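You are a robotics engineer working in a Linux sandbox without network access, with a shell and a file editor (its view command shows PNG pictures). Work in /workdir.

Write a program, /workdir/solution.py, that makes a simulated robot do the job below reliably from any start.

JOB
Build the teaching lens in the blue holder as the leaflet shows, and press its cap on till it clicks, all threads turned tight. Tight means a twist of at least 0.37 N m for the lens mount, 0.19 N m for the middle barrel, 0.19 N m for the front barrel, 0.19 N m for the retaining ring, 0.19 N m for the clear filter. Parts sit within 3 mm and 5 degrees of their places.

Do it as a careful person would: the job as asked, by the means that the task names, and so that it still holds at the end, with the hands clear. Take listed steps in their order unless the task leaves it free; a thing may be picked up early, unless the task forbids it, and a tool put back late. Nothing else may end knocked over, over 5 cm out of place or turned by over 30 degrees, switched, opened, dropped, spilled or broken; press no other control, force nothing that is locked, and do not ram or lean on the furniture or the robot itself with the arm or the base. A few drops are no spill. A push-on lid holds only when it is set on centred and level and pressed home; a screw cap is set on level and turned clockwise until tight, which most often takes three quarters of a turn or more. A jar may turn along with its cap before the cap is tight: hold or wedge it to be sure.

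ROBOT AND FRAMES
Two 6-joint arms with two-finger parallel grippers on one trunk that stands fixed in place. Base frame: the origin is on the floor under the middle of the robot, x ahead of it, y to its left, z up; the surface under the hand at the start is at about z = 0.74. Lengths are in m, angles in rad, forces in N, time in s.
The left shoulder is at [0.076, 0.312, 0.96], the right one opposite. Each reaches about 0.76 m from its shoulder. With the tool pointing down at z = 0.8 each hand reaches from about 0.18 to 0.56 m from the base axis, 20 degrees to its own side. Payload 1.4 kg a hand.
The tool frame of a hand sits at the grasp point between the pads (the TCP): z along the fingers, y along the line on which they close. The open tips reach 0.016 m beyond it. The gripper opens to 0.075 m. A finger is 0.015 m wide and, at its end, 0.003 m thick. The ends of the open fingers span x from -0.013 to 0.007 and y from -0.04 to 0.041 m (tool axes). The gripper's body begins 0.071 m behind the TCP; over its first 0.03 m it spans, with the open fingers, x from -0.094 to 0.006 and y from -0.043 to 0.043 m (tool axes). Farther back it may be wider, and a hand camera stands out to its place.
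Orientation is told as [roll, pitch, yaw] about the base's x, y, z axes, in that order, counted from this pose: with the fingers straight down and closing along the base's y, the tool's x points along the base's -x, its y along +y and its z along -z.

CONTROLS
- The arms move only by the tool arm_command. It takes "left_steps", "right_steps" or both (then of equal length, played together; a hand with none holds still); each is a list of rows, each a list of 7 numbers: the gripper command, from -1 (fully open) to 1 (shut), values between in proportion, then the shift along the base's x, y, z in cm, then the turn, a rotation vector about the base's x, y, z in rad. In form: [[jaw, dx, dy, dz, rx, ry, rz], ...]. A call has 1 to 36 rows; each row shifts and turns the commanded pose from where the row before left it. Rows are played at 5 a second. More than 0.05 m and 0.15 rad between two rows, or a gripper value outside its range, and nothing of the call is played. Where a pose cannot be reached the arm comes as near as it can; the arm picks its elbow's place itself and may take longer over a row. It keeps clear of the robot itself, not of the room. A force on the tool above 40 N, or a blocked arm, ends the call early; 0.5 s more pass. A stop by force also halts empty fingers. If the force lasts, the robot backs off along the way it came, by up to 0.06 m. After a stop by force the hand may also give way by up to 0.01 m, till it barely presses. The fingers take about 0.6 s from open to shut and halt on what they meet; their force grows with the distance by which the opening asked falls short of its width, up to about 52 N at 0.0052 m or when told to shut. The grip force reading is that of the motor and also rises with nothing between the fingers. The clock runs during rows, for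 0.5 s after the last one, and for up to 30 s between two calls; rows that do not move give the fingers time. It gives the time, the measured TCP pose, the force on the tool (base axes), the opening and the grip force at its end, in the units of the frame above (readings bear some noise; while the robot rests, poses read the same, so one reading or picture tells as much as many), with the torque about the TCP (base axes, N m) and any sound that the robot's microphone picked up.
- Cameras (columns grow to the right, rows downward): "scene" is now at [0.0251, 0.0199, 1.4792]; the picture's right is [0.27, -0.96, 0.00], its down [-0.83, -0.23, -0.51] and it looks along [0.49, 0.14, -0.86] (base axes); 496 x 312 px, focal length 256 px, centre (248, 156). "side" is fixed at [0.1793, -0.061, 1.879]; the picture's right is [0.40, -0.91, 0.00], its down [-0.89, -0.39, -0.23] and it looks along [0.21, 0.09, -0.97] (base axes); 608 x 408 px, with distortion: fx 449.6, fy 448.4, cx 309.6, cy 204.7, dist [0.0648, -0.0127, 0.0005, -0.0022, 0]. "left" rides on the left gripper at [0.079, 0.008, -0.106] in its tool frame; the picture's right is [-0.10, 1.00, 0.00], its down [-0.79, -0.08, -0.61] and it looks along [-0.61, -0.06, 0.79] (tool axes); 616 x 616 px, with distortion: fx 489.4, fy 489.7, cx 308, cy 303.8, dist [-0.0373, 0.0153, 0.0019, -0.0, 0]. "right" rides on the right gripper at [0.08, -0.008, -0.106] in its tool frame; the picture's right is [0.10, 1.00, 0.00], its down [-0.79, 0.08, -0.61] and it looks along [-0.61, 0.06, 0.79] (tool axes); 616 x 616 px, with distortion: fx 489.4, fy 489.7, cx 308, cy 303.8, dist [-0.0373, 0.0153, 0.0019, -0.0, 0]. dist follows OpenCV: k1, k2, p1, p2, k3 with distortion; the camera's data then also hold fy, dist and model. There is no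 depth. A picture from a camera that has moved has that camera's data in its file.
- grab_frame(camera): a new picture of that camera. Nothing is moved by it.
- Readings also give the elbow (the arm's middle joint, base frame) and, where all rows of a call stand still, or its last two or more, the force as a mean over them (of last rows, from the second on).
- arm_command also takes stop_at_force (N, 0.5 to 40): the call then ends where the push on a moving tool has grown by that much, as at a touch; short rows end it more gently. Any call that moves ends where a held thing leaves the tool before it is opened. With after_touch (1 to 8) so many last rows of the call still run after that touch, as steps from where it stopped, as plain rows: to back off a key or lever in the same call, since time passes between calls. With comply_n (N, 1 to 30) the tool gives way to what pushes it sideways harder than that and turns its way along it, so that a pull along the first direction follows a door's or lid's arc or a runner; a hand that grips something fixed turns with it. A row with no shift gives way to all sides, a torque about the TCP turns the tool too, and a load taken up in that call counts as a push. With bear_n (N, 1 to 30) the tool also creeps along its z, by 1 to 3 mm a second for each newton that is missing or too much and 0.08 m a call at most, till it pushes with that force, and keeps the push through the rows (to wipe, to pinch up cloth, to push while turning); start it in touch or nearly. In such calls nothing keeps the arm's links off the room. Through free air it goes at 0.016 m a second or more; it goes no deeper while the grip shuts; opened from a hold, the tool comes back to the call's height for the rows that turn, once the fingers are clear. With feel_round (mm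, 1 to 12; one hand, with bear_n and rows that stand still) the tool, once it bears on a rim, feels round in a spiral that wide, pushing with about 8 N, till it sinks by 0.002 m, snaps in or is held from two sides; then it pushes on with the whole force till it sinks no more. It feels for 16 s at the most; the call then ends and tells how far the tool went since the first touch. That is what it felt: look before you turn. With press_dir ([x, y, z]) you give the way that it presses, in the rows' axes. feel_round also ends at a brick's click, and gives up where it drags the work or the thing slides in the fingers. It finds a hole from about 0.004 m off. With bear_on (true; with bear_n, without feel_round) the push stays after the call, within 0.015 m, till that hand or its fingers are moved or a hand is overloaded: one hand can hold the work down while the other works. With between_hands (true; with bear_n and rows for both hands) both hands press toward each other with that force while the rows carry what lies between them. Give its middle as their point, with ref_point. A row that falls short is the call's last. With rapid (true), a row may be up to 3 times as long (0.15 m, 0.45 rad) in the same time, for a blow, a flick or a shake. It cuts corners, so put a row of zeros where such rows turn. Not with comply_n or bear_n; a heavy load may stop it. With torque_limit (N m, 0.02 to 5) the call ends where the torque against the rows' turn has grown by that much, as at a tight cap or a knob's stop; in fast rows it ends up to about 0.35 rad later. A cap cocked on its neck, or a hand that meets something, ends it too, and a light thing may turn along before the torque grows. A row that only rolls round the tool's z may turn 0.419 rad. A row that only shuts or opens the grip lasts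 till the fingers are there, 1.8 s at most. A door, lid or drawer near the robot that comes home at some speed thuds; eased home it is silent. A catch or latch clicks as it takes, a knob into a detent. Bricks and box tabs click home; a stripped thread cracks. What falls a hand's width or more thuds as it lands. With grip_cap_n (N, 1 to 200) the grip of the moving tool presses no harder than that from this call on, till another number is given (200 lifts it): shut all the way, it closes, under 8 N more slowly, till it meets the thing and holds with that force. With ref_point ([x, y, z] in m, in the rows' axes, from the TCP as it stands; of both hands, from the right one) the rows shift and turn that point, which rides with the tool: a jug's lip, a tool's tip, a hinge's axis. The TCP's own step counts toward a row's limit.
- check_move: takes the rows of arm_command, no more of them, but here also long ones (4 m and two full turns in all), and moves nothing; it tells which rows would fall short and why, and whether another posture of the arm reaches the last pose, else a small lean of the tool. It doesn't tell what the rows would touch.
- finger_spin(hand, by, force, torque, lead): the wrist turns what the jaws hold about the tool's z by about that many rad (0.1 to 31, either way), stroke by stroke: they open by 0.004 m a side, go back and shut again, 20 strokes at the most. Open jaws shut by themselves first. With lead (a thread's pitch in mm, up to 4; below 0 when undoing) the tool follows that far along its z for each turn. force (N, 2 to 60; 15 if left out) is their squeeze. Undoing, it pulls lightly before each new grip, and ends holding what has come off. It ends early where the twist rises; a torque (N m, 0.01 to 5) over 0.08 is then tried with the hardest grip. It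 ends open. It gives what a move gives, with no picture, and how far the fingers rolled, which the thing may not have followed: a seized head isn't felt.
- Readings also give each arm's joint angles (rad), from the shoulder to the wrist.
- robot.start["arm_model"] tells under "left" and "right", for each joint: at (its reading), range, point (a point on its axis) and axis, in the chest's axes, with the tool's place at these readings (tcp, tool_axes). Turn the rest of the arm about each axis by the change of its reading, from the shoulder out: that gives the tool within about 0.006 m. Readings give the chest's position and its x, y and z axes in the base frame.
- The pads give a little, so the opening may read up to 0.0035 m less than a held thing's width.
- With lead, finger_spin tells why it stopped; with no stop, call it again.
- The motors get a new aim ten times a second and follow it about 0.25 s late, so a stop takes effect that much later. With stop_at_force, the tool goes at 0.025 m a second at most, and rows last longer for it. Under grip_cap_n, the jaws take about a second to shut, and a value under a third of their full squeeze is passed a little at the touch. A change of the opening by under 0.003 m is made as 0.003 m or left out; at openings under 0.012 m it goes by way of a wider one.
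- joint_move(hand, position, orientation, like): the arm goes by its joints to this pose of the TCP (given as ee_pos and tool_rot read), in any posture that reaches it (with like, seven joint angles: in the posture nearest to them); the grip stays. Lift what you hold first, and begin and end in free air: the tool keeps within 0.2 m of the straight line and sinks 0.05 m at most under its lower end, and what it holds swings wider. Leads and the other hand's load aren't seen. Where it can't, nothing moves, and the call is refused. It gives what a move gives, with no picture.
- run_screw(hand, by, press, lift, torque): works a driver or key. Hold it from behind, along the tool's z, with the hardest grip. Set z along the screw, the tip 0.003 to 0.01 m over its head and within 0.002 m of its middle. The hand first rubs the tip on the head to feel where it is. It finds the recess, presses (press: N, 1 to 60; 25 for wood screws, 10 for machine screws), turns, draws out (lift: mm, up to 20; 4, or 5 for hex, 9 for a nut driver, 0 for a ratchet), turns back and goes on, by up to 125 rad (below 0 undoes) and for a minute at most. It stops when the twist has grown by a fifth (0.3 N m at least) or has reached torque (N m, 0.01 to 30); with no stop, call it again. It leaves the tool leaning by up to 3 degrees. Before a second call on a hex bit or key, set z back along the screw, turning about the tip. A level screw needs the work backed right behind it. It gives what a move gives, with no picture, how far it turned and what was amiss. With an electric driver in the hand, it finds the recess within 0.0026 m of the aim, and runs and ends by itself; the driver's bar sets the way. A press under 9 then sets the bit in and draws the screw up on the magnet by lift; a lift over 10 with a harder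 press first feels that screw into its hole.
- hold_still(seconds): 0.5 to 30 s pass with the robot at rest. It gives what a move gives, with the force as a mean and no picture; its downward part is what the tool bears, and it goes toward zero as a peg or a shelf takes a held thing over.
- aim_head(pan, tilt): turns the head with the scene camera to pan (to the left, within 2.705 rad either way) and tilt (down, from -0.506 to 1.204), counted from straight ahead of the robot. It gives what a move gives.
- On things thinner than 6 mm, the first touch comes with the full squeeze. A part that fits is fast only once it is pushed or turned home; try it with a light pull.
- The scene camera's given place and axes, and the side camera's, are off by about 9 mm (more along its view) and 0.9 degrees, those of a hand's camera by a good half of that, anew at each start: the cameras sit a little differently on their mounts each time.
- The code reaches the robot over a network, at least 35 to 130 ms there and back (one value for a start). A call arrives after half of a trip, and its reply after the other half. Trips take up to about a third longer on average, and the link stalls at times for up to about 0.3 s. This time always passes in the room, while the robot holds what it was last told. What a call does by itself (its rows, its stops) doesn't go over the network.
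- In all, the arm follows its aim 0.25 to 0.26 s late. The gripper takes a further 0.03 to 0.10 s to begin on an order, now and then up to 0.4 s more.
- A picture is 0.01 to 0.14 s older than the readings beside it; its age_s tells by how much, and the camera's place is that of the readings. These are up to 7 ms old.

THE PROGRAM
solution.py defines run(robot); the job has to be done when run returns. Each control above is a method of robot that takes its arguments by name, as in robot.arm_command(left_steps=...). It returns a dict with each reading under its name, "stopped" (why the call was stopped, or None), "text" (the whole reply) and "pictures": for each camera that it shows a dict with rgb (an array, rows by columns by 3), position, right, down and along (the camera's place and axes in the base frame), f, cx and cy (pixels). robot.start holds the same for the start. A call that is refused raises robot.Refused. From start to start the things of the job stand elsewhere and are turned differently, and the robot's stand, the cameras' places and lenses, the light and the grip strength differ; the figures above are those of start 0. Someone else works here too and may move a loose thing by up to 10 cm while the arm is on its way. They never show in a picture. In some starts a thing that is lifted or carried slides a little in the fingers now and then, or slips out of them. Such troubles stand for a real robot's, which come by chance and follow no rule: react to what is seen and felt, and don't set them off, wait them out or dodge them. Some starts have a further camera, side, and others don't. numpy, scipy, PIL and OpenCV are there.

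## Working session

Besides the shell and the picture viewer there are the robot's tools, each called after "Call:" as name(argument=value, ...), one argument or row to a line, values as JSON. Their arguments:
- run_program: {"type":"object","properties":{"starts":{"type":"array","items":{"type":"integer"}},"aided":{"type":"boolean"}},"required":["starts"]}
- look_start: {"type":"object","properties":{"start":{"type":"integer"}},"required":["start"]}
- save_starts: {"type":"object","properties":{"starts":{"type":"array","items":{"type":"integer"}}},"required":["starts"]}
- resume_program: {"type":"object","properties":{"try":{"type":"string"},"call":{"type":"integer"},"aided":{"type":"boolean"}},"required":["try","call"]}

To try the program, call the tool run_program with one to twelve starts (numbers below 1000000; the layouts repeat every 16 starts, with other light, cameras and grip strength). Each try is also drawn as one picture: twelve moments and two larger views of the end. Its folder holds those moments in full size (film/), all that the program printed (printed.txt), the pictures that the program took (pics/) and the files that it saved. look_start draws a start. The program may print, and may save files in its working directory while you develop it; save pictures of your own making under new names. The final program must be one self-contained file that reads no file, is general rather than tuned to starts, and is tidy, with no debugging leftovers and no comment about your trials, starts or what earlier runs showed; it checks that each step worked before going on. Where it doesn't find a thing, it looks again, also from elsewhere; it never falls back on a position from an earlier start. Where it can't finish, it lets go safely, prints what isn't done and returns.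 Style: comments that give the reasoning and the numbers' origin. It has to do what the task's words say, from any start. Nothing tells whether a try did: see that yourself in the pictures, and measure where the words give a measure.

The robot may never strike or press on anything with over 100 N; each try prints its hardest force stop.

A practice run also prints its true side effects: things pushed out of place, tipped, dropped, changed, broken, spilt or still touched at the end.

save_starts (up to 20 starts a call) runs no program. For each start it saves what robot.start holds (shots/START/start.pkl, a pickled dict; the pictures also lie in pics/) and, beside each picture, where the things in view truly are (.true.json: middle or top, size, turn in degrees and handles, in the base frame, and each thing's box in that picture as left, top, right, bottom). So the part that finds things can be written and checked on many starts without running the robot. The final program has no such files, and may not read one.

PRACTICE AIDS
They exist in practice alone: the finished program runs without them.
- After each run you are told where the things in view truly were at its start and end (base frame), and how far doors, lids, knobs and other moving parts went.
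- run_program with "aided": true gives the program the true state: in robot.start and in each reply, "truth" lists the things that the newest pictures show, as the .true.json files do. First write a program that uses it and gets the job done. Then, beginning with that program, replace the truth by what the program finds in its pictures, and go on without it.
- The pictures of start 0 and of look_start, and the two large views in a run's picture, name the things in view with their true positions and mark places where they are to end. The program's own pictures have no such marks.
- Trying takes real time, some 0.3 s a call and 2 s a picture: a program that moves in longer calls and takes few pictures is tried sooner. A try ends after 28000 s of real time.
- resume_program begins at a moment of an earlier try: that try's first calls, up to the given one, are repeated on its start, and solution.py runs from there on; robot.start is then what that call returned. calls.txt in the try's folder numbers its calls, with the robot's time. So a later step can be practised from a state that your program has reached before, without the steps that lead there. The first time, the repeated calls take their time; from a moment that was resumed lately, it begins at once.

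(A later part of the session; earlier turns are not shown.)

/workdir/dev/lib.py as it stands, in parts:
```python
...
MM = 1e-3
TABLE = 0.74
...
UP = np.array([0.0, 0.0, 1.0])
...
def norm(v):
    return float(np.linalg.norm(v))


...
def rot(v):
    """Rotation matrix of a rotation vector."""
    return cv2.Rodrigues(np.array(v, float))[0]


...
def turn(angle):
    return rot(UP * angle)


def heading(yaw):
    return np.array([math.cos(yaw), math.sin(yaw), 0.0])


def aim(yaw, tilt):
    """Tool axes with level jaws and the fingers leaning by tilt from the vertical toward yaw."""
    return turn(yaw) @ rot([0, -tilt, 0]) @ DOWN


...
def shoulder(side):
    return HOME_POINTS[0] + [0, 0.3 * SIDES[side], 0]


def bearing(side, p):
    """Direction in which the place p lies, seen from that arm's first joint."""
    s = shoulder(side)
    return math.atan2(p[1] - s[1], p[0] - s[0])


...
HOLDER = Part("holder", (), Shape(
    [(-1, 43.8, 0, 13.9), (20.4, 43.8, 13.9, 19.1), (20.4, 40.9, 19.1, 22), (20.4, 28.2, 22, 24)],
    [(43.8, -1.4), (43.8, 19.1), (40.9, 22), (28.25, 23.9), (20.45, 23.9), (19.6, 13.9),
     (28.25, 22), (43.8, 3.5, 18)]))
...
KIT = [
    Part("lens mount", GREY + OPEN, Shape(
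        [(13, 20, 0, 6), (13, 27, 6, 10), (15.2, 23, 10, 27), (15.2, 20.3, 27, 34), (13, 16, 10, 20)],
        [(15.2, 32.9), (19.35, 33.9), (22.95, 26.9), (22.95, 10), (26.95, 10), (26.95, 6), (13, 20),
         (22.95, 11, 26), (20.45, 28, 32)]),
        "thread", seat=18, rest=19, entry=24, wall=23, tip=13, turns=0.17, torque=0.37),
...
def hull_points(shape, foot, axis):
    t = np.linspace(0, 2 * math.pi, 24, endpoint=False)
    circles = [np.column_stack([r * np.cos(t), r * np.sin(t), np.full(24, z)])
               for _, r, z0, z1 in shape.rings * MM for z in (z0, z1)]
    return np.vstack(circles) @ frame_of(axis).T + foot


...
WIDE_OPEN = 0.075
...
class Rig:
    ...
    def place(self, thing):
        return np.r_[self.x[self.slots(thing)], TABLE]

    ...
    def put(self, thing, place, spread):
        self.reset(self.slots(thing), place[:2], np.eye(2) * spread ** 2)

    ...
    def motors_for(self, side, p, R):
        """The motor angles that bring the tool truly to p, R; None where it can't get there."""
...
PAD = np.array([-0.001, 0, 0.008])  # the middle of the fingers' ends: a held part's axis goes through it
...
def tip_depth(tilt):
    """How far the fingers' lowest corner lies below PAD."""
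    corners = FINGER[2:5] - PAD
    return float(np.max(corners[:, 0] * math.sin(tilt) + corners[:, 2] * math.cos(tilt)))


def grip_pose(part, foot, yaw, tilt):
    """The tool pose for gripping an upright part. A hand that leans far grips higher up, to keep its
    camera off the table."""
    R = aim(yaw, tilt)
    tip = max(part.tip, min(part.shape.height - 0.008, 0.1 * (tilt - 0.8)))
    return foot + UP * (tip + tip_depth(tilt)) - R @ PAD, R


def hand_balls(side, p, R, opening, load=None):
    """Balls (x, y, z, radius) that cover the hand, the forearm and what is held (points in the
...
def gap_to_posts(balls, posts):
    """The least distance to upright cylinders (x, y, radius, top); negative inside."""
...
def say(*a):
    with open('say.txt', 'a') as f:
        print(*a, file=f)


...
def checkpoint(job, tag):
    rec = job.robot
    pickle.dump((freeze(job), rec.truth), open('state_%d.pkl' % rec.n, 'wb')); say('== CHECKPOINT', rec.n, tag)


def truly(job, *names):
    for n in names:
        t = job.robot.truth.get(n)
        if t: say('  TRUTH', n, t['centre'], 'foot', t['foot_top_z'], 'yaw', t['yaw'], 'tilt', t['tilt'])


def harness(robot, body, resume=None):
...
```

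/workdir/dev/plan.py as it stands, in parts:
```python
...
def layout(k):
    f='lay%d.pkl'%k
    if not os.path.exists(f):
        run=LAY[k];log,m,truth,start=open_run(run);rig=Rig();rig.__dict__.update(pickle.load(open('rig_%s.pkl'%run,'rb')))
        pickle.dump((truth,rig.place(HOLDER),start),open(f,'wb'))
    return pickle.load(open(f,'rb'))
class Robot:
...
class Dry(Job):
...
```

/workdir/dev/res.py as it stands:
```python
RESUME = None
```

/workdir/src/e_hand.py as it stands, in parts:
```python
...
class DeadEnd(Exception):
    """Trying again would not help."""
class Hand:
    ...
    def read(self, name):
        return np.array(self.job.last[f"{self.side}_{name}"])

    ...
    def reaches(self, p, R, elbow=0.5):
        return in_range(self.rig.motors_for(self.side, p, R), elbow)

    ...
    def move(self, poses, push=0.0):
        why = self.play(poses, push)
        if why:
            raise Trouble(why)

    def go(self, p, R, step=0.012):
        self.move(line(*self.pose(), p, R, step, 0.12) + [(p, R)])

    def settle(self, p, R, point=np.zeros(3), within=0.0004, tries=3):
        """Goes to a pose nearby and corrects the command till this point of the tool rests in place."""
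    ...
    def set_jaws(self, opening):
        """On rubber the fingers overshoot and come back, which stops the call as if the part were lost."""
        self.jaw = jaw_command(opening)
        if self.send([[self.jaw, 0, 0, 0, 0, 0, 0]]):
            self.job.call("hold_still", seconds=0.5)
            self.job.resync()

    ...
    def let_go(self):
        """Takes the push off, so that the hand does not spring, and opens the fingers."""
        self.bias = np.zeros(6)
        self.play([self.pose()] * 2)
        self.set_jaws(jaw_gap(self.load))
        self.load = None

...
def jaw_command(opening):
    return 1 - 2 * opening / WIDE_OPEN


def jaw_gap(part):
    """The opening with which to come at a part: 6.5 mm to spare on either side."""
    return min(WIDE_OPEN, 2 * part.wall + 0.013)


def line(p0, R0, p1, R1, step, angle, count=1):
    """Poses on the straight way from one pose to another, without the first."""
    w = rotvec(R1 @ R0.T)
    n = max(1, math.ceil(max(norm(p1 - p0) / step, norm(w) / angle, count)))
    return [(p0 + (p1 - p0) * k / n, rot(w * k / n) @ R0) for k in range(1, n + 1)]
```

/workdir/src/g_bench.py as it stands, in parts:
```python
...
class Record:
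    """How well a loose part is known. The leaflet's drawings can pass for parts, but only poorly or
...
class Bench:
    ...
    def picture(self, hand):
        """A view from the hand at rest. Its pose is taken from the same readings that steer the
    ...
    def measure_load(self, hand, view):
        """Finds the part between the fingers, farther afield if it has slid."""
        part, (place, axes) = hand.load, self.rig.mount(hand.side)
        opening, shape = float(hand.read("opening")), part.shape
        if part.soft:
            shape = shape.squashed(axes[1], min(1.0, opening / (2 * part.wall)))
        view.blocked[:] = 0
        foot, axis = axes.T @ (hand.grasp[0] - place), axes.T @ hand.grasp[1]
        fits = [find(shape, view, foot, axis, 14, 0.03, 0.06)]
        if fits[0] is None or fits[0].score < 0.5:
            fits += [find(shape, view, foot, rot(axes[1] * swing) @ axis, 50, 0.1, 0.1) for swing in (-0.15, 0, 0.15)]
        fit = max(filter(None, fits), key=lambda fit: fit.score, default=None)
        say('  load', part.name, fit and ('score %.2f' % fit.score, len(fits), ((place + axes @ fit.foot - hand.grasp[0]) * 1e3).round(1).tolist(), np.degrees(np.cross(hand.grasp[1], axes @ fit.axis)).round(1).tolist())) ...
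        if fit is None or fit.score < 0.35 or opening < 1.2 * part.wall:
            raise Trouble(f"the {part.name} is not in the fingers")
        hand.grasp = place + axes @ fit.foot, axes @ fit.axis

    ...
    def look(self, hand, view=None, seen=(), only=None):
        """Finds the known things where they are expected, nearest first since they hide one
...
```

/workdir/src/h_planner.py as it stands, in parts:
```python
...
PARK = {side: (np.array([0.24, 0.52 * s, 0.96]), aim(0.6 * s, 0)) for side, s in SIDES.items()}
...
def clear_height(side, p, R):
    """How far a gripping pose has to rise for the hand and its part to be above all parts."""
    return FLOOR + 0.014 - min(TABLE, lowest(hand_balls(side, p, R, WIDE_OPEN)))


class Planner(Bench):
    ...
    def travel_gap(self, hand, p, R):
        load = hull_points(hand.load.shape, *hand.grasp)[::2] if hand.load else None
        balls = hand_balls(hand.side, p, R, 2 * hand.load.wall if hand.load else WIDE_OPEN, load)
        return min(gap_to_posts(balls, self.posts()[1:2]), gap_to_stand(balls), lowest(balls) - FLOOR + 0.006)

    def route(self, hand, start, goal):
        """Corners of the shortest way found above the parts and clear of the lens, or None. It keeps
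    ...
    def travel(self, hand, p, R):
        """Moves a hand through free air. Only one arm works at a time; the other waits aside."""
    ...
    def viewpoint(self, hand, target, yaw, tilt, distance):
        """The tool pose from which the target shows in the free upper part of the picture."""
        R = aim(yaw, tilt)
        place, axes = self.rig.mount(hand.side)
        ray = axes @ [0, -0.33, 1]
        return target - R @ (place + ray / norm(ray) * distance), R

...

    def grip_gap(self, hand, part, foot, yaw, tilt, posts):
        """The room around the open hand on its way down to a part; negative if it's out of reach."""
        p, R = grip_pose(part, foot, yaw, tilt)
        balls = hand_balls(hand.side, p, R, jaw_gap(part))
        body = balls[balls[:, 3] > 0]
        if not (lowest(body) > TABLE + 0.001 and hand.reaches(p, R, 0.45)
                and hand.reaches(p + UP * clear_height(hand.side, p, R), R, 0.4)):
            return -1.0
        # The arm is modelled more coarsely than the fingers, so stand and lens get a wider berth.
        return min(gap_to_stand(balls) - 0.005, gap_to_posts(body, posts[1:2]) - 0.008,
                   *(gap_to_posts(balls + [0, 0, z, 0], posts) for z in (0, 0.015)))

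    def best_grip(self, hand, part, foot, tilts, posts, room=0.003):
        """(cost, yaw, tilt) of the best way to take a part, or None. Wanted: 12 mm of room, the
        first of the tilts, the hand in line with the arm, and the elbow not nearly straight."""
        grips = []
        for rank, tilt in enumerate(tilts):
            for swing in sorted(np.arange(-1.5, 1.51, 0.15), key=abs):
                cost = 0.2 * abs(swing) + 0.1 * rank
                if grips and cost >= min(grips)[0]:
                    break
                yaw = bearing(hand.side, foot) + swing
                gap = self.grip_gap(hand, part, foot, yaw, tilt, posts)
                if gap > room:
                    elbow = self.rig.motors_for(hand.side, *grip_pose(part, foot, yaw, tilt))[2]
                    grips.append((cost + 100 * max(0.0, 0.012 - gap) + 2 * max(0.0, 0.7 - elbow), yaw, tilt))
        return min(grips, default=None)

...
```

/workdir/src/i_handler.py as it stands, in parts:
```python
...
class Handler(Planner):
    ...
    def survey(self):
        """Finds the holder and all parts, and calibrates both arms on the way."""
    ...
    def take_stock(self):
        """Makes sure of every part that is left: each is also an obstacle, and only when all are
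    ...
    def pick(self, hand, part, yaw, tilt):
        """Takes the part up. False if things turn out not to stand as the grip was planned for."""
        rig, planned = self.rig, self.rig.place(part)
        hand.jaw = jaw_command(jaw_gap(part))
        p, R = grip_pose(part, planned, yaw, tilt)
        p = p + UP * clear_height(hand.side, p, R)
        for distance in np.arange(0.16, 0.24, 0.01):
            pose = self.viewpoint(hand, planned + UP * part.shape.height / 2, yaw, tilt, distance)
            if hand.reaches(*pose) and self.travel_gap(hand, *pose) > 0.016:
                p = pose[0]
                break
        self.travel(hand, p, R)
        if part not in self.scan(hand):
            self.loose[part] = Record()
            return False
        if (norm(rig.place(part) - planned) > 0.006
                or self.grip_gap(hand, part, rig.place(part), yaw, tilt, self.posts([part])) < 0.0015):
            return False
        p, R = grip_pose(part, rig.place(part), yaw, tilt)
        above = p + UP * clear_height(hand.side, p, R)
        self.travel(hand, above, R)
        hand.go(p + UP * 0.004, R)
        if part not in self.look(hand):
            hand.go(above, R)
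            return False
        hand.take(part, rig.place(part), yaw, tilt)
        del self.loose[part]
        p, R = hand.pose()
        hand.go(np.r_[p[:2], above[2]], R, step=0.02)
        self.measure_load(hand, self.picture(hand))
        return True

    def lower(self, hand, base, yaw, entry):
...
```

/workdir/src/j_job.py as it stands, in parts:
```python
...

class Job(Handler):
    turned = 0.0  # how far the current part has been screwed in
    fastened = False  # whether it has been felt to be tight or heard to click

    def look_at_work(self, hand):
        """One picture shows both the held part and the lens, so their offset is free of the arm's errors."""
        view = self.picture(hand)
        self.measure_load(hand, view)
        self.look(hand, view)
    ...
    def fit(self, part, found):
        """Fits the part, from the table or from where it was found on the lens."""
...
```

```bash
cd /workdir; python3 - <<'E'
def sub(f,a,b):
    s=open(f).read();assert s.count(a)==1,(f,a,s.count(a));open(f,'w').write(s.replace(a,b))
f='src/h_planner.py'
sub(f,'''    def grip_gap(self, hand, part, foot, yaw, tilt, posts):
        """The room around the open hand on its way down to a part; negative if it's out of reach."""
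        p, R = grip_pose(part, foot, yaw, tilt)
        balls = hand_balls(hand.side, p, R, jaw_gap(part))
''','''    def grip_gap(self, hand, p, R, opening, posts):
        """The room around the open hand on its way down to a grip; negative if that's out of reach."""
        balls = hand_balls(hand.side, p, R, opening)
''')
sub(f,'''                gap = self.grip_gap(hand, part, foot, yaw, tilt, posts)
                if gap > room:
                    elbow = self.rig.motors_for(hand.side, *grip_pose(part, foot, yaw, tilt))[2]
''','''                pose = grip_pose(part, foot, yaw, tilt)
                gap = self.grip_gap(hand, *pose, jaw_gap(part.wall), posts)
                if gap > room:
                    elbow = self.rig.motors_for(hand.side, *pose)[2]
''')
f='src/i_handler.py'
sub(f,'''        if (norm(rig.place(part) - planned) > 0.006
                or self.grip_gap(hand, part, rig.place(part), yaw, tilt, self.posts([part])) < 0.0015):
            return False
        p, R = grip_pose(part, rig.place(part), yaw, tilt)
''','''        p, R = grip_pose(part, rig.place(part), yaw, tilt)
        if (norm(rig.place(part) - planned) > 0.006
                or self.grip_gap(hand, p, R, jaw_gap(part.wall), self.posts([part])) < 0.0015):
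            return False
''')
sub(f,'jaw_command(jaw_gap(part))','jaw_command(jaw_gap(part.wall))')
sub('src/j_job.py','jaw_command(jaw_gap(part))','jaw_command(jaw_gap(part.wall))')
f='src/e_hand.py'
sub(f,'jaw_gap(self.load)','jaw_gap(self.load.wall)')
sub(f,'''def jaw_gap(part):
    """The opening with which to come at a part: 6.5 mm to spare on either side."""
    return min(WIDE_OPEN, 2 * part.wall + 0.013)
''','''def jaw_gap(radius):
    """The opening with which to come at a part: 6.5 mm to spare on either side."""
    return min(WIDE_OPEN, 2 * radius + 0.013)
''')
f='src/j_job.py'
sub(f,'''        try:
            self.measure_load(hand, self.picture(hand))
''','''        try:
            self.measure_load(hand, self.picture(hand))
''')
sub('src/g_bench.py','''        if fit is None or fit.score < 0.35 or opening < 1.2 * part.wall:
''','''        if fit is None or fit.score < (0.35 if hand.read("finger_force") > 2 else 0.45) or opening < 1.2 * part.wall:
''')
E
git mv 2>/dev/null; mv src/j_job.py src/k_job.py; sed -i 's/^class Job(Handler)/class Job(Righter)/' src/k_job.py
cat > src/j_righter.py <<'E'
# ----------------------------------------------------------------------------------------------
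# Setting a fallen part upright
# ----------------------------------------------------------------------------------------------

QUARTER = math.pi / 2
# Over a standing part the hand can lean this far back and forward before its rail or its camera meets
# the table. Over a lying part, which it grips higher up, it can be a quarter turn from either.
LEAN_BACK, LEAN_FORWARD = -0.6, 0.88


def pitched(yaw, quarters):
    """The axis of a part that a hand of this yaw has tipped forward by so many quarter turns."""
    return turn(yaw) @ rot([0, -quarters * QUARTER, 0]) @ UP


def resting(shape, place, axis):
    """The foot of a shape that rests on the table with its middle over this place."""
    foot = place - axis * shape.height / 2
    return foot + UP * (TABLE - hull_points(shape, foot, axis)[:, 2].min())


class Hold:
    """A way to grip a part across its axis: the pad's height along that axis and the radius it meets.
    quarters tells how the part stands when the hand has this tilt."""

    def __init__(self, part, quarters, tilt):
        shape = part.shape
        self.part, self.radius = part, max(part.wall, shape.radius)
        if quarters == 0:
            self.z, self.radius = part.tip + tip_depth(tilt), part.wall
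        elif abs(quarters) == 2:  # The flanges are all within 14 mm of the foot.
            self.z = min(shape.height - 0.003, 0.014) - tip_depth(tilt)
        else:
            self.z = shape.rings[shape.rings[:, 1].argmax(), 2:].mean() * MM

    def pose(self, foot, axis, yaw, tilt):
        R = aim(yaw, tilt)
        return foot + axis * self.z - R @ PAD, R

    def pose_at(self, spot, yaw, quarters, tilt):
        axis = pitched(yaw, quarters)
        return self.pose(resting(self.part.shape, spot, axis), axis, yaw, tilt)


def quarter_turn(part, start, end):
    """The hold and the hand's two tilts that tip a part from start to end (in quarter turns)."""
    standing, lying = (start, end) if start % 2 == 0 else (end, start)
    tilt = LEAN_FORWARD if standing > lying else LEAN_BACK
    return Hold(part, standing, tilt), tilt + (start - standing) * QUARTER, tilt + (end - standing) * QUARTER


class Righter(Handler):
    def fallen_grips(self, part, foot, axis):
        """(hand, yaw, tilt, quarters) of each hand's roomiest grip on a fallen part, the best first."""
        grips, posts = [], self.posts([part])
        for hand in self.hands.values():
            if abs(axis[2]) > 0.7:
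                ways = [(bearing(hand.side, foot) + swing, 2 * (axis[2] < 0)) for swing in np.arange(-1.5, 1.51, 0.3)]
            else:
                ways = [(math.atan2(-q * axis[1], -q * axis[0]), q) for q in (1, -1)]
            options = []
            for yaw, quarters in ways:
                for tilt in np.arange(LEAN_BACK + 0.1, LEAN_FORWARD + 0.01, 0.1):
                    hold = Hold(part, quarters, tilt)
                    gap = self.grip_gap(hand, *hold.pose(foot, axis, yaw, tilt), jaw_gap(hold.radius), posts)
                    if gap > 0.002:
                        options.append((min(gap, 0.012) - 0.003 * abs(tilt - 0.3), yaw, tilt, quarters))
            if options:
                grips.append((*max(options), hand.side))
        return [(self.hands[side], *grip) for _, *grip, side in sorted(grips, reverse=True)]

    def turning_spot(self, hand, part, place):
        """The nearest spot, with a yaw, where the hand has room to lean all the way to and fro."""
        posts, spots = self.posts([part]), []
        for reach in (0.28, 0.31, 0.34, 0.37, 0.4):
            for angle in np.arange(-0.9, 0.91, 0.1):
                spot = np.r_[shoulder(hand.side)[:2], TABLE] + heading(angle) * reach
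                room = gap_to_posts(np.array([[*spot, part.shape.radius]]), posts)
                if room > 0.025 and spot[0] > 0.28 and -0.3 < spot[1] < 0.6:
                    spots.append((norm(spot - place) + 4 * max(0.0, 0.06 - room), *spot))
        hold = Hold(part, 1, 0.0)
        for _, *spot in sorted(spots):
            for yaw in bearing(hand.side, spot) + np.array([0.6, -0.6, 0.9, -0.9, 1.2, -1.2]):
                if all(self.grip_gap(hand, *self.turning_pose(part, np.array(spot), yaw, tilt), WIDE_OPEN, posts) > 0.006
                       for tilt in (LEAN_FORWARD - QUARTER, LEAN_BACK + QUARTER, -0.35, 0.1, 0.55)):
                    return np.array(spot), yaw
        return None

    def turning_pose(self, part, spot, yaw, tilt):
        R = aim(yaw, tilt)
        return spot + UP * 0.019 - R @ PAD, R

    def locate(self, hand, part, foot, axis):
        """The foot and axis of a part near where it is expected, as the hand's camera shows them."""
        return foot, axis  # DEV

    def grip_fallen(self, hand, hold, foot, axis, yaw, tilt):
        """Shuts the fingers, which stand open about the part, after a last look at it."""
        foot, axis = self.locate(hand, hold.part, foot, axis)
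        hand.settle(*hold.pose(foot, axis, yaw, tilt), within=0.0007)
        hand.set_jaws(2 * hold.radius - 0.003)
        p, R = hand.pose()
        hand.load, hand.grasp = hold.part, (R.T @ (foot - p), R.T @ axis)

    def lay_down(self, hand, p, R):
        """Brings the held part down till it bears lightly on the table, and lets go."""
        hand.go(p + UP * 0.005, R)
        hand.settle(p + UP * 0.005, R, within=0.0008, tries=2)
        hand.move([(p, R)] * 3, push=1.5)
        hand.bias = np.zeros(6)
        hand.set_jaws(jaw_gap(hand.load.shape.radius))
        hand.load = None

    def tip_over(self, hand, part, spot, yaw, start, end):
        """Swings the open fingers about the part, grips it, and tips it by a quarter turn."""
        hold, first, last = quarter_turn(part, start, end)
        axis = pitched(yaw, start)
        p, R = hold.pose_at(spot, yaw, start, first)
        now, axes = hand.pose()
        hand.move(line(now + UP * 0.004, axes, p + UP * 0.004, R, 0.012, 0.08) + [(p + UP * 0.004, R)])
        self.grip_fallen(hand, hold, resting(part.shape, spot, axis), axis, yaw, first)
        # On the way round, the part's rim swings down by less than its radius.
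        lift = UP * part.shape.radius * 0.8
        p, R = hand.pose()
        goal, axes = hold.pose_at(spot, yaw, end, last)
        hand.move([(p + lift, R)] * 2 + line(p + lift, R, goal + lift / 2, axes, 0.012, 0.08))
        self.lay_down(hand, goal, axes)

    def bring(self, hand, part, foot, axis, yaw, tilt, quarters, spot, new_yaw):
        """Carries a part to a spot as it lies, and leaves the open fingers about it."""
        hold = Hold(part, quarters, tilt)
        hand.jaw = jaw_command(jaw_gap(hold.radius))
        p, R = hold.pose(foot, axis, yaw, tilt)
        rise = UP * clear_height(hand.side, p, R)
        self.travel(hand, p + rise + UP * 0.015, R)
        foot, axis = self.locate(hand, part, foot, axis)
        hand.go(hold.pose(foot, axis, yaw, tilt)[0] + UP * 0.004, R)
        self.grip_fallen(hand, hold, foot, axis, yaw, tilt)
        hand.go(hand.pose()[0] + rise, R, step=0.02)
        p, R = hold.pose_at(spot, new_yaw, quarters, tilt)
        self.travel(hand, p + rise, R)
        self.lay_down(hand, p, R)

    def set_right(self, part, foot, axis, goal=0):
        """Stands a fallen part on its foot, by quarter turns at a free spot."""
        for hand, yaw, tilt, quarters in self.fallen_grips(part, foot, axis):
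            found = self.turning_spot(hand, part, foot)
            if found:
                break
        else:
            raise DeadEnd(f"the {part.name} lies where it can't be set right")
        say('set right', part.name, hand.side, np.round([yaw, tilt, quarters], 2), found)  # DEV
        self.loose.pop(part, None)
        self.bring(hand, part, foot, axis, yaw, tilt, quarters, *found)
        while quarters != goal:
            step = quarters + (1 if goal > quarters else -1)
            self.tip_over(hand, part, *found, quarters, step)
            truly(self, part.name)  # DEV
            quarters = step
        p, R = hand.pose()
        hand.go(p + UP * (clear_height(hand.side, p, R) + 0.015), R, step=0.02)
        self.rig.put(part, found[0], 0.01)
        return hand, found[0]


E
cat > dev/z1.py <<'E'
def true_pose(job, part):
    t = job.robot.truth[part.name]; say('  RAW', {k: v for k, v in t.items() if k != 'box'})
    return t


def photos(job, hand, target, tag):
    say('== PHOTOS', tag)
    for sw, t, d in ((0, -0.3, 0.2), (0.7, 0.1, 0.2), (-0.7, 0.3, 0.2), (0, 0.5, 0.21), (0, 0, 0.3)):
        hand.jaw = -1.0
        for tilt in np.arange(t, 0.75, 0.1):
            pose = job.viewpoint(hand, target + UP * 0.015, bearing(hand.side, target) + sw, tilt, d)
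            if hand.reaches(*pose) and job.travel_gap(hand, *pose) > 0.022 and job.route(hand, hand.pose(), pose):
                job.travel(hand, *pose); job.look(hand); break


def body(job):
    job.survey(); job.take_stock(); checkpoint(job, 'surveyed')
    c = np.array(job.robot.truth['lens mount']['centre'])
    k = min(range(16), key=lambda k: norm(np.array(pickle.load(open('/workdir/dev/lay%d.pkl' % k, 'rb'))[0]['lens mount']['centre']) - c))
    part = KIT[k % 12]; say('PART', part.name)
    hand, spot = job.set_right(part, job.rig.place(part), UP, goal=2)
    photos(job, hand, spot, 'inverted'); t = true_pose(job, part); checkpoint(job, 'inverted')
    if t['tilt'] > 170:
        hand, spot = job.set_right(part, np.r_[t['centre'][:2], TABLE + part.shape.height], -UP, goal=1)
        photos(job, hand, spot, 'lying'); t = true_pose(job, part); checkpoint(job, 'lying')


def run(robot):
    harness(robot, body, RESUME)
E
./build.sh dev/res.py dev/z1.py; cd dev; cat > t56.py <<'E'
from plan import *
for k in range(16):
    truth,H,start=layout(k);r=Robot(start);job=Dry(r);r.job=job;r.leaf=truth['leaflet'];job.txt=txt=[];job.npic=0;r.doing='x';rig=job.rig
    lib.say=lambda *a:txt.append(' '.join(map(str,a))) if a[0]=='set right' else None;lib.truly=lib.checkpoint=lambda *a:None
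    rig.put(HOLDER,H,0.001);r.true={}
    for p in KIT: rig.put(p,np.array(truth[p.name]['centre']),0.001);job.loose[p]=Record();r.true[p]=rig.place(p)
    for hand in job.hands.values(): hand.move(line(*hand.pose(), *PARK[hand.side], 0.04, 0.12))
    part=KIT[k%12];del r.true[part];t0=time.time()
    try: job.set_right(part,rig.place(part),UP,goal=2);res='ok'
    except Exception as e: res=repr(e)
    print(k,res,'%.0fs'%(time.time()-t0),txt,'%.0f %.0f'%(r.gap[0]*1e3,r.pgap[0]*1e3))
E
python3 t56.py 2>&1 | cut -c1-220
```

```text
0 ok 0s ['set right lens mount left [1.44 0.3  0.  ] (array([0.3057, 0.1658, 0.74  ]), np.float64(-1.4000000000000004))'] 105 -2
1 ok 1s ['set right small lens cell left [1.12 0.3  0.  ] (array([0.3406, 0.108 , 0.74  ]), np.float64(-1.8))'] 160 13
2 ok 0s ['set right aperture ring left [0.79 0.7  0.  ] (array([0.343 , 0.5384, 0.74  ]), np.float64(1.8999999999999995))'] 75 35
3 ok 1s ['set right middle barrel right [2.1 0.3 0. ] (array([ 0.3654, -0.0911,  0.74  ]), np.float64(1.7999999999999994))'] 265 18
4 ok 0s ['set right iris unit left [0.54 0.6  0.  ] (array([0.3159, 0.475 , 0.74  ]), np.float64(1.4999999999999996))'] 90 22
5 ok 0s ['set right flat lens cell right [1.87 0.3  0.  ] (array([ 0.3321, -0.1514,  0.74  ]), np.float64(1.6999999999999997))'] 167 30
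6 ok 0s ['set right focus ring left [1.65 0.3  0.  ] (array([0.2911, 0.4581, 0.74  ]), np.float64(1.4999999999999996))'] 111 24
7 ok 0s ['set right front barrel right [0.73 0.3  0.  ] (array([ 0.4226, -0.2265,  0.74  ]), np.float64(-1.0000000000000004))'] 118 16
8 Trouble('no free way for the left hand to [0.569 0.493 0.842]') 0s ['set right large lens cell left [0.97 0.3  0.  ] (array([0.3847, 0.4774, 0.74  ]), np.float64(-0.7000000000000002))'] 402 163
9 DeadEnd("the retaining ring lies where it can't be set right") 0s [] 363 185
10 ok 0s ['set right clear filter left [0.54 0.5  0.  ] (array([0.3932, 0.3675, 0.74  ]), np.float64(1.3999999999999995))'] 56 31
11 Trouble('no free way for the right hand to [ 0.666 -0.159  0.833]') 0s ['set right front cap right [0.53 0.6  0.  ] (array([ 0.4135, -0.1907,  0.74  ]), np.float64(-0.9000000000000001))'] 388 171
12 ok 0s ['set right lens mount left [2.31 0.3  0.  ] (array([0.2969, 0.5439, 0.74  ]), np.float64(1.9999999999999996))'] 302 149
13 Trouble('no free way for the right hand to [0.474 0.032 0.844]') 0s ['set right small lens cell right [1.88 0.3  0.  ] (array([ 0.343 , -0.0616,  0.74  ]), np.float64(1.8999999999999995))'] 358 192
14 ok 0s ['set right aperture ring left [1.61 0.3  0.  ] (array([0.3932, 0.3675, 0.74  ]), np.float64(-1.0000000000000004))'] 166 13
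15 ok 0s ['set right middle barrel right [1.1 0.3 0. ] (array([ 0.3057, -0.1658,  0.74  ]), np.float64(1.0999999999999996))'] 246 16
```

```bash
cd /workdir; ls; wc -l src/*.py; cat build.sh; ls dev | tr '\n' ' '
```

```text
__pycache__
build.sh
dev
old
pics
runs
shots
show.py
show.sh
solution.py
src
start0
v
  148 src/a_geometry.py
  107 src/b_kit.py
  349 src/c_vision.py
  133 src/d_rig.py
  161 src/e_hand.py
   72 src/f_plan.py
  186 src/g_bench.py
  162 src/h_planner.py
  224 src/i_handler.py
  165 src/j_righter.py
  268 src/k_job.py
 1975 total
#!/bin/bash
# usage: build.sh [experiment file]
cd /workdir
cat src/[a-z]_*.py > dev/lib.py; cat dev/devtools.py >> dev/lib.py
cat dev/lib.py "$@" > solution.py
python3 -m py_compile solution.py
M1.pkl ba.pkl crop.py devtools.py drops.py e2.py e3.py e4.py e5.py e6.py e7.py fing.py kin.py lay0.pkl lay1.pkl lay10.pkl lay11.pkl lay12.pkl lay13.pkl lay14.pkl lay15.pkl lay2.pkl lay3.pkl lay4.pkl lay5.pkl lay6.pkl lay7.pkl lay8.pkl lay9.pkl lib.py main.py models0.py models1.py mont.py obs_004_start14.pkl obs_007_start11.pkl obs_007_start12.pkl obs_007_start5.pkl off.py pics.py plan.py refine.py res.py rig_020_start100.pkl rig_020_start101.pkl rig_020_start102.pkl rig_020_start103.pkl rig_020_start96.pkl rig_020_start97.pkl rig_020_start98.pkl rig_020_start99.pkl rig_021_start104.pkl rig_021_start105.pkl rig_021_start106.pkl rig_021_start107.pkl rig_021_start108.pkl rig_021_start109.pkl rig_021_start110.pkl rig_021_start111.pkl t1.py t10.py t11.py t12.py t13.py t14.py t15.py t16.py t17.py t18.py t2.py t20.py t21.py t3.py t30.pkl t30.py t31.py t32.pkl t32.py t33.py t34.py t35.py t36.py t37.py t38.pkl t38.py t39.py t4.py t40.pkl t40.py t41.py t42.py t43.py t44.py t45.pkl t45.py t46.py t47.py t5.py t50.py t51.py t52.py t53.py t54.py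 t55.py t56.py t6.py t7.py t8.py t9.py vis0.py x0.py x1.py x2.py x3.py x4.py x5.py x6.py x7.py x8.py y1.py y2.py y2a.py y2b.py y3.py z1.py 
```

```bash
cd /workdir; cat src/a_geometry.py src/b_kit.py
```

```text
import math

import cv2
import numpy as np
from scipy.optimize import linear_sum_assignment
from scipy.spatial.transform import Rotation

MM = 1e-3
TABLE = 0.74
WORK_X, WORK_Y = (0.18, 0.82), (-0.62, 0.78)  # this robot's table; the next one has a kit of its own
UP = np.array([0.0, 0.0, 1.0])
SIDES = {"left": 1, "right": -1}

# ----------------------------------------------------------------------------------------------
# Geometry and kinematics
# ----------------------------------------------------------------------------------------------

DOWN = np.diag([-1.0, 1.0, -1.0])  # the tool's axes at roll = pitch = yaw = 0


def norm(v):
    return float(np.linalg.norm(v))


def skew(v):
    return np.array([[0, -v[2], v[1]], [v[2], 0, -v[0]], [-v[1], v[0], 0]], float)


def rot(v):
    """Rotation matrix of a rotation vector."""
    return cv2.Rodrigues(np.array(v, float))[0]


def rotvec(R):
    return Rotation.from_matrix(R).as_rotvec()


def turn(angle):
    return rot(UP * angle)


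def heading(yaw):
    return np.array([math.cos(yaw), math.sin(yaw), 0.0])


def aim(yaw, tilt):
    """Tool axes with level jaws and the fingers leaning by tilt from the vertical toward yaw."""
    return turn(yaw) @ rot([0, -tilt, 0]) @ DOWN


def yaw_of(R):
    return math.atan2(-R[0, 1], R[1, 1])


def between(a, b):
    """Rotation vector that takes the unit vector a to b."""
    w = np.cross(a, b)
    return w * math.atan2(norm(w), a @ b) / max(norm(w), 1e-12)


def frame_of(axis):
    """Some right-handed frame whose z is the given axis."""
    x = np.cross([0, 1.0, 0] if abs(axis[1]) < 0.9 else [1.0, 0, 0], axis)
    x /= norm(x)
    return np.column_stack([x, np.cross(axis, x), axis])


# The figures of robot.start["arm_model"], brought to the posture with the upper arm upright and
# the tool straight down. The two arms are mirror images, 0.3 m to either side.
HOME_ANGLES = np.array([0, 0, math.pi / 2, math.pi / 2, math.pi / 2, 0])
HOME_POINTS = np.array([[0.06, 0, 0.96], [0.08, 0, 0.96], [0.08, 0, 1.224],
                        [0.325, 0, 1.284], [0.325, 0, 1.21], [0.325, 0, 1.1747]])
HOME_TCP = np.array([0.281, 0, 1.0437])
JOINT_RANGE = np.array([[-2.583, 3.019], [-1.536, 2.059], [0.035, 3.054],
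                        [-1.536, 1.536], [0.035, 3.107], [-2.059, 2.059]])
# Rough link masses (joint that carries it, kg, place); only the pattern of the sag matters.
LINK_MASSES = [(1, 1.0, (0.08, 0, 1.1)), (2, 0.9, (0.2, 0, 1.27)),
               (3, 0.4, (0.34, 0, 1.24)), (5, 0.9, (0.325, 0, 1.14))]


def shoulder(side):
    return HOME_POINTS[0] + [0, 0.3 * SIDES[side], 0]


def bearing(side, p):
    """Direction in which the place p lies, seen from that arm's first joint."""
    s = shoulder(side)
    return math.atan2(p[1] - s[1], p[0] - s[0])


class Chain:
    """Forward kinematics: the tool's pose p, R and the joints' points, axes and gravity loads."""

    def __init__(self, side, q):
        s = SIDES[side]
        self.shift = np.array([0, 0.3 * s, 0])
        axes = np.array([[0, 0, -s], [0, 1, 0], [0, 1, 0], [0, 1, 0], [s, 0, 0], [0, 0, s]], float)
        R, t = np.eye(3), np.zeros(3)
        self.points, self.axes, self.links = np.zeros((6, 3)), np.zeros((6, 3)), []
        for i in range(6):
            point = HOME_POINTS[i] + self.shift
            self.points[i], self.axes[i] = R @ point + t, R @ axes[i]
            step = rot(axes[i] * (q[i] - HOME_ANGLES[i]))
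            R, t = R @ step, t + R @ (point - step @ point)
            self.links.append((R, t))
        self.p, self.R = R @ (HOME_TCP + self.shift) + t, R @ DOWN

    def jacobian(self, point):
        return np.vstack([np.cross(self.axes, point - self.points).T, self.axes.T])

    def loads(self):
        torque = np.zeros(6)
        for link, mass, place in LINK_MASSES:
            R, t = self.links[link]
            arm, axes = R @ (place + self.shift) + t - self.points, self.axes
            lever = axes[:, 1] * arm[:, 0] - axes[:, 0] * arm[:, 1]
            torque[:link + 1] += 9.81 * mass * lever[:link + 1]
        return torque


def inverse(side, p, R):
    """Joint angles (elbow up) for a tool pose, or None. The last two axes meet in the wrist point,
    and the three middle joints are parallel, so this has a closed form."""
    s = SIDES[side]
    wrist = p + R @ np.array([-0.044, 0, -0.1663]) - shoulder(side)
    azimuth = math.atan2(wrist[1], wrist[0])
    M = turn(-azimuth) @ R @ DOWN
    pitch = math.atan2(M[0, 2], M[2, 2])
    x = math.hypot(wrist[0], wrist[1]) - 0.02 + 0.074 * math.sin(pitch)
    z = wrist[2] + 0.074 * math.cos(pitch)
    upper, fore = 0.264, math.hypot(0.245, 0.06)
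    cosine = (x * x + z * z - upper ** 2 - fore ** 2) / (2 * upper * fore)
    if abs(cosine) > 1:
        return None
    bend = math.acos(cosine)
    lift = math.atan2(x, z) - math.atan2(fore * math.sin(bend), upper + fore * cosine)
    elbow = bend - math.atan2(0.245, 0.06) + math.pi / 2
    return np.array([-s * azimuth, lift, elbow, pitch - lift - elbow + math.pi,
                     math.pi / 2 - s * math.asin(np.clip(M[1, 2], -1, 1)),
                     s * math.atan2(M[1, 0], M[1, 1])])


def in_range(q, elbow=0.5):
    """The elbow is straight at 0.24 rad; near that, small tool steps need large joint steps."""
    return (q is not None and q[2] > elbow and np.all(q > JOINT_RANGE[:, 0] + 0.04)
            and np.all(q < JOINT_RANGE[:, 1] - 0.04))


# ----------------------------------------------------------------------------------------------
# The kit
# ----------------------------------------------------------------------------------------------

class Shape:
    """A turned part, in mm above its foot. rings: solid rings (inner r, outer r, z0, z1), which
    hide what lies behind them. edges: what shows as a line in a picture, circles (r, z) and the
    outlines of cylinders (r, z0, z1)."""

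    def __init__(self, rings, edges, warp=np.eye(3)):
        self.rings, self.edges, self.warp = np.array(rings, float), list(edges), warp
        self.radius, self.height = self.rings[:, 1].max() * MM, self.rings[:, 3].max() * MM

    def carrying(self, other, z):
        """This shape with another one standing on its axis at the height z."""
        z /= MM
        raised = [(e[0], *(h + z for h in e[1:])) for e in other.edges]
        return Shape(np.vstack([self.rings, other.rings + [0, 0, z, z]]), self.edges + raised)

    def squashed(self, direction, scale):
        """This shape made narrower along a direction (in the frame in which it is looked for)."""
        return Shape(self.rings, self.edges, np.eye(3) - (1 - scale) * np.outer(direction, direction))


class Part:
    """Heights of the part's foot above the table (mm): seat, when it is home; rest, when it is set
    on but not yet turned or pressed; entry, where its bore or spigot begins to guide it. wall: the
    radius at which it is gripped. tip: how high above its foot the fingers end, so that they stay
    clear of the parts below."""

    def __init__(self, name, colour, shape, fit="loose", seat=0, rest=None, entry=0, wall=0, tip=0,
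                 turns=0, torque=0, soft=False):
        self.name, self.colour, self.shape = name, np.array(colour), shape
        self.fit, self.turns, self.torque, self.soft = fit, turns, torque, soft
        self.seat, self.rest, self.entry = seat * MM, (rest or seat) * MM, entry * MM
        self.wall, self.tip = wall * MM, tip * MM


# Colours of the wall, as tone() gives them, and the brightness of the middle. What shows in the
# middle of an open ring depends on the view.
BLACK, GREY, GOLD, RED = (-1.6, 0, 0), (-0.45, 0, 0), (-0.8, 0.15, 0.5), (-1.5, 0.9, 0)
DARK, CLEAR, OPEN = (-1.7,), (-0.2,), (np.nan,)

HOLDER = Part("holder", (), Shape(
    [(-1, 43.8, 0, 13.9), (20.4, 43.8, 13.9, 19.1), (20.4, 40.9, 19.1, 22), (20.4, 28.2, 22, 24)],
    [(43.8, -1.4), (43.8, 19.1), (40.9, 22), (28.25, 23.9), (20.45, 23.9), (19.6, 13.9),
     (28.25, 22), (43.8, 3.5, 18)]))

# In the leaflet's order. The sizes are measured from close pictures of the parts.
KIT = [
    Part("lens mount", GREY + OPEN, Shape(
        [(13, 20, 0, 6), (13, 27, 6, 10), (15.2, 23, 10, 27), (15.2, 20.3, 27, 34), (13, 16, 10, 20)],
        [(15.2, 32.9), (19.35, 33.9), (22.95, 26.9), (22.95, 10), (26.95, 10), (26.95, 6), (13, 20),
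         (22.95, 11, 26), (20.45, 28, 32)]),
        "thread", seat=18, rest=19, entry=24, wall=23, tip=13, turns=0.17, torque=0.37),
    Part("small lens cell", GOLD + DARK, Shape(
        [(12.8, 14.8, 0, 24), (-1, 13, 0, 21)],
        [(14.8, 23.5), (12.8, 24), (14.8, 0.3), (14.8, 1.3, 23)]),
        seat=38, entry=52, wall=14.8, tip=15),
    Part("aperture ring", BLACK + OPEN, Shape(
        [(23.3, 28, 0, 17.5)],
        [(27.85, 17.4), (23.25, 17.4), (28, 0.3), (23.25, 1), (27.85, 1.3, 16.4)]),
        seat=28, entry=45, wall=28, tip=4),
    Part("middle barrel", GREY + OPEN, Shape(
        [(20.8, 28, 0, 8.5), (20.8, 24.3, 8.5, 12.5), (12.9, 24.3, 12.5, 29.8), (18.2, 24.3, 29.8, 33.4),
         (18.2, 22.2, 33.4, 40)],
        [(18.15, 39.3), (21.35, 40.3), (24.3, 33.4), (24.3, 8.6), (28, 8.6), (28.1, 1.1), (12.9, 29.8),
         (12.9, 12.5), (24.2, 9.6, 32.4), (22.2, 34.4, 38.3)]),
        "thread", seat=46, rest=49, entry=52, wall=24.3, tip=17, turns=3, torque=0.19),
    Part("iris unit", RED + OPEN, Shape(
        [(14.2, 17.9, 0, 18), (-1, 15, 0, 12)],
        [(17.9, 18), (14.15, 18.2), (17.8, 0.7), (17.8, 1.4, 17.2)]),
        seat=76, entry=86, wall=17.8, tip=11),
    Part("flat lens cell", GREY + DARK, Shape(
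        [(15.3, 17.7, 3, 15), (-1, 15.5, 0, 12)],
        [(17.15, 15.2), (15.25, 15.2), (17.85, 3.1), (17.85, 3.3, 14.2)]),
        seat=91, entry=94, wall=17.8, tip=4.5),
    Part("focus ring", BLACK + OPEN, Shape(
        [(24.9, 28.3, 0, 24)],
        [(28.4, 24.1), (24.9, 24.1), (27.9, 0.1), (25.1, 0.6), (28.9, 6, 23)]),
        seat=55, entry=81, wall=28.9, tip=8, soft=True),
    Part("front barrel", GREY + OPEN, Shape(
        [(23, 28.8, 0, 17), (15.9, 28.8, 17, 32), (21.3, 28.8, 32, 38), (21.3, 25.9, 38, 43.8)],
        [(21.3, 42.8), (24.95, 43.8), (28.85, 37.9), (28.85, 0.1), (15.9, 31.9), (15.9, 17), (25.95, 38.1),
         (21.3, 31.9), (28.85, 1.1, 36)]),
        "thread", seat=80, rest=83, entry=99, wall=28.8, tip=20, turns=3, torque=0.19),
    Part("large lens cell", GOLD + DARK, Shape(
        [(18.8, 20.8, 0, 20), (-1, 19, 0, 17)],
        [(20.8, 19.5), (18.85, 19.9), (20.8, 0.3), (20.8, 1.1, 19)]),
        seat=112, entry=124, wall=20.8, tip=12.5),
    Part("retaining ring", BLACK + OPEN, Shape(
        [(26.5, 28.8, 0, 22), (18.9, 26.5, 9, 17)],
        [(28.75, 21.9), (26.5, 21.9), (28.75, 0), (18.85, 16.9), (19.35, 9), (28.85, 15.9), (28.85, 14.1),
         (28.75, 1, 21)]),
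        "thread", seat=118, rest=121, entry=125, wall=28.8, tip=6, turns=3, torque=0.19),
    Part("clear filter", GREY + CLEAR, Shape(
        [(24.9, 27.7, 2.5, 10), (23.1, 26, 0, 3.9)],
        [(27.6, 10.4), (24.85, 9.9), (27.45, 2.2), (23.1, 3.9), (27.8, 3.5, 9.4)]),
        "thread", seat=138, rest=139, entry=141, wall=27.8, tip=4.5, turns=2, torque=0.19),
    Part("front cap", BLACK + DARK, Shape(
        [(-1, 28.2, 3.5, 11.5), (-1, 24.5, 0, 3.5)],
        [(28, 11), (28.15, 3.1), (28.45, 4.1, 10)]),
        "snap", seat=145, rest=147, entry=148, wall=28.4, tip=4.5),
]
THINGS = [HOLDER] + KIT
```

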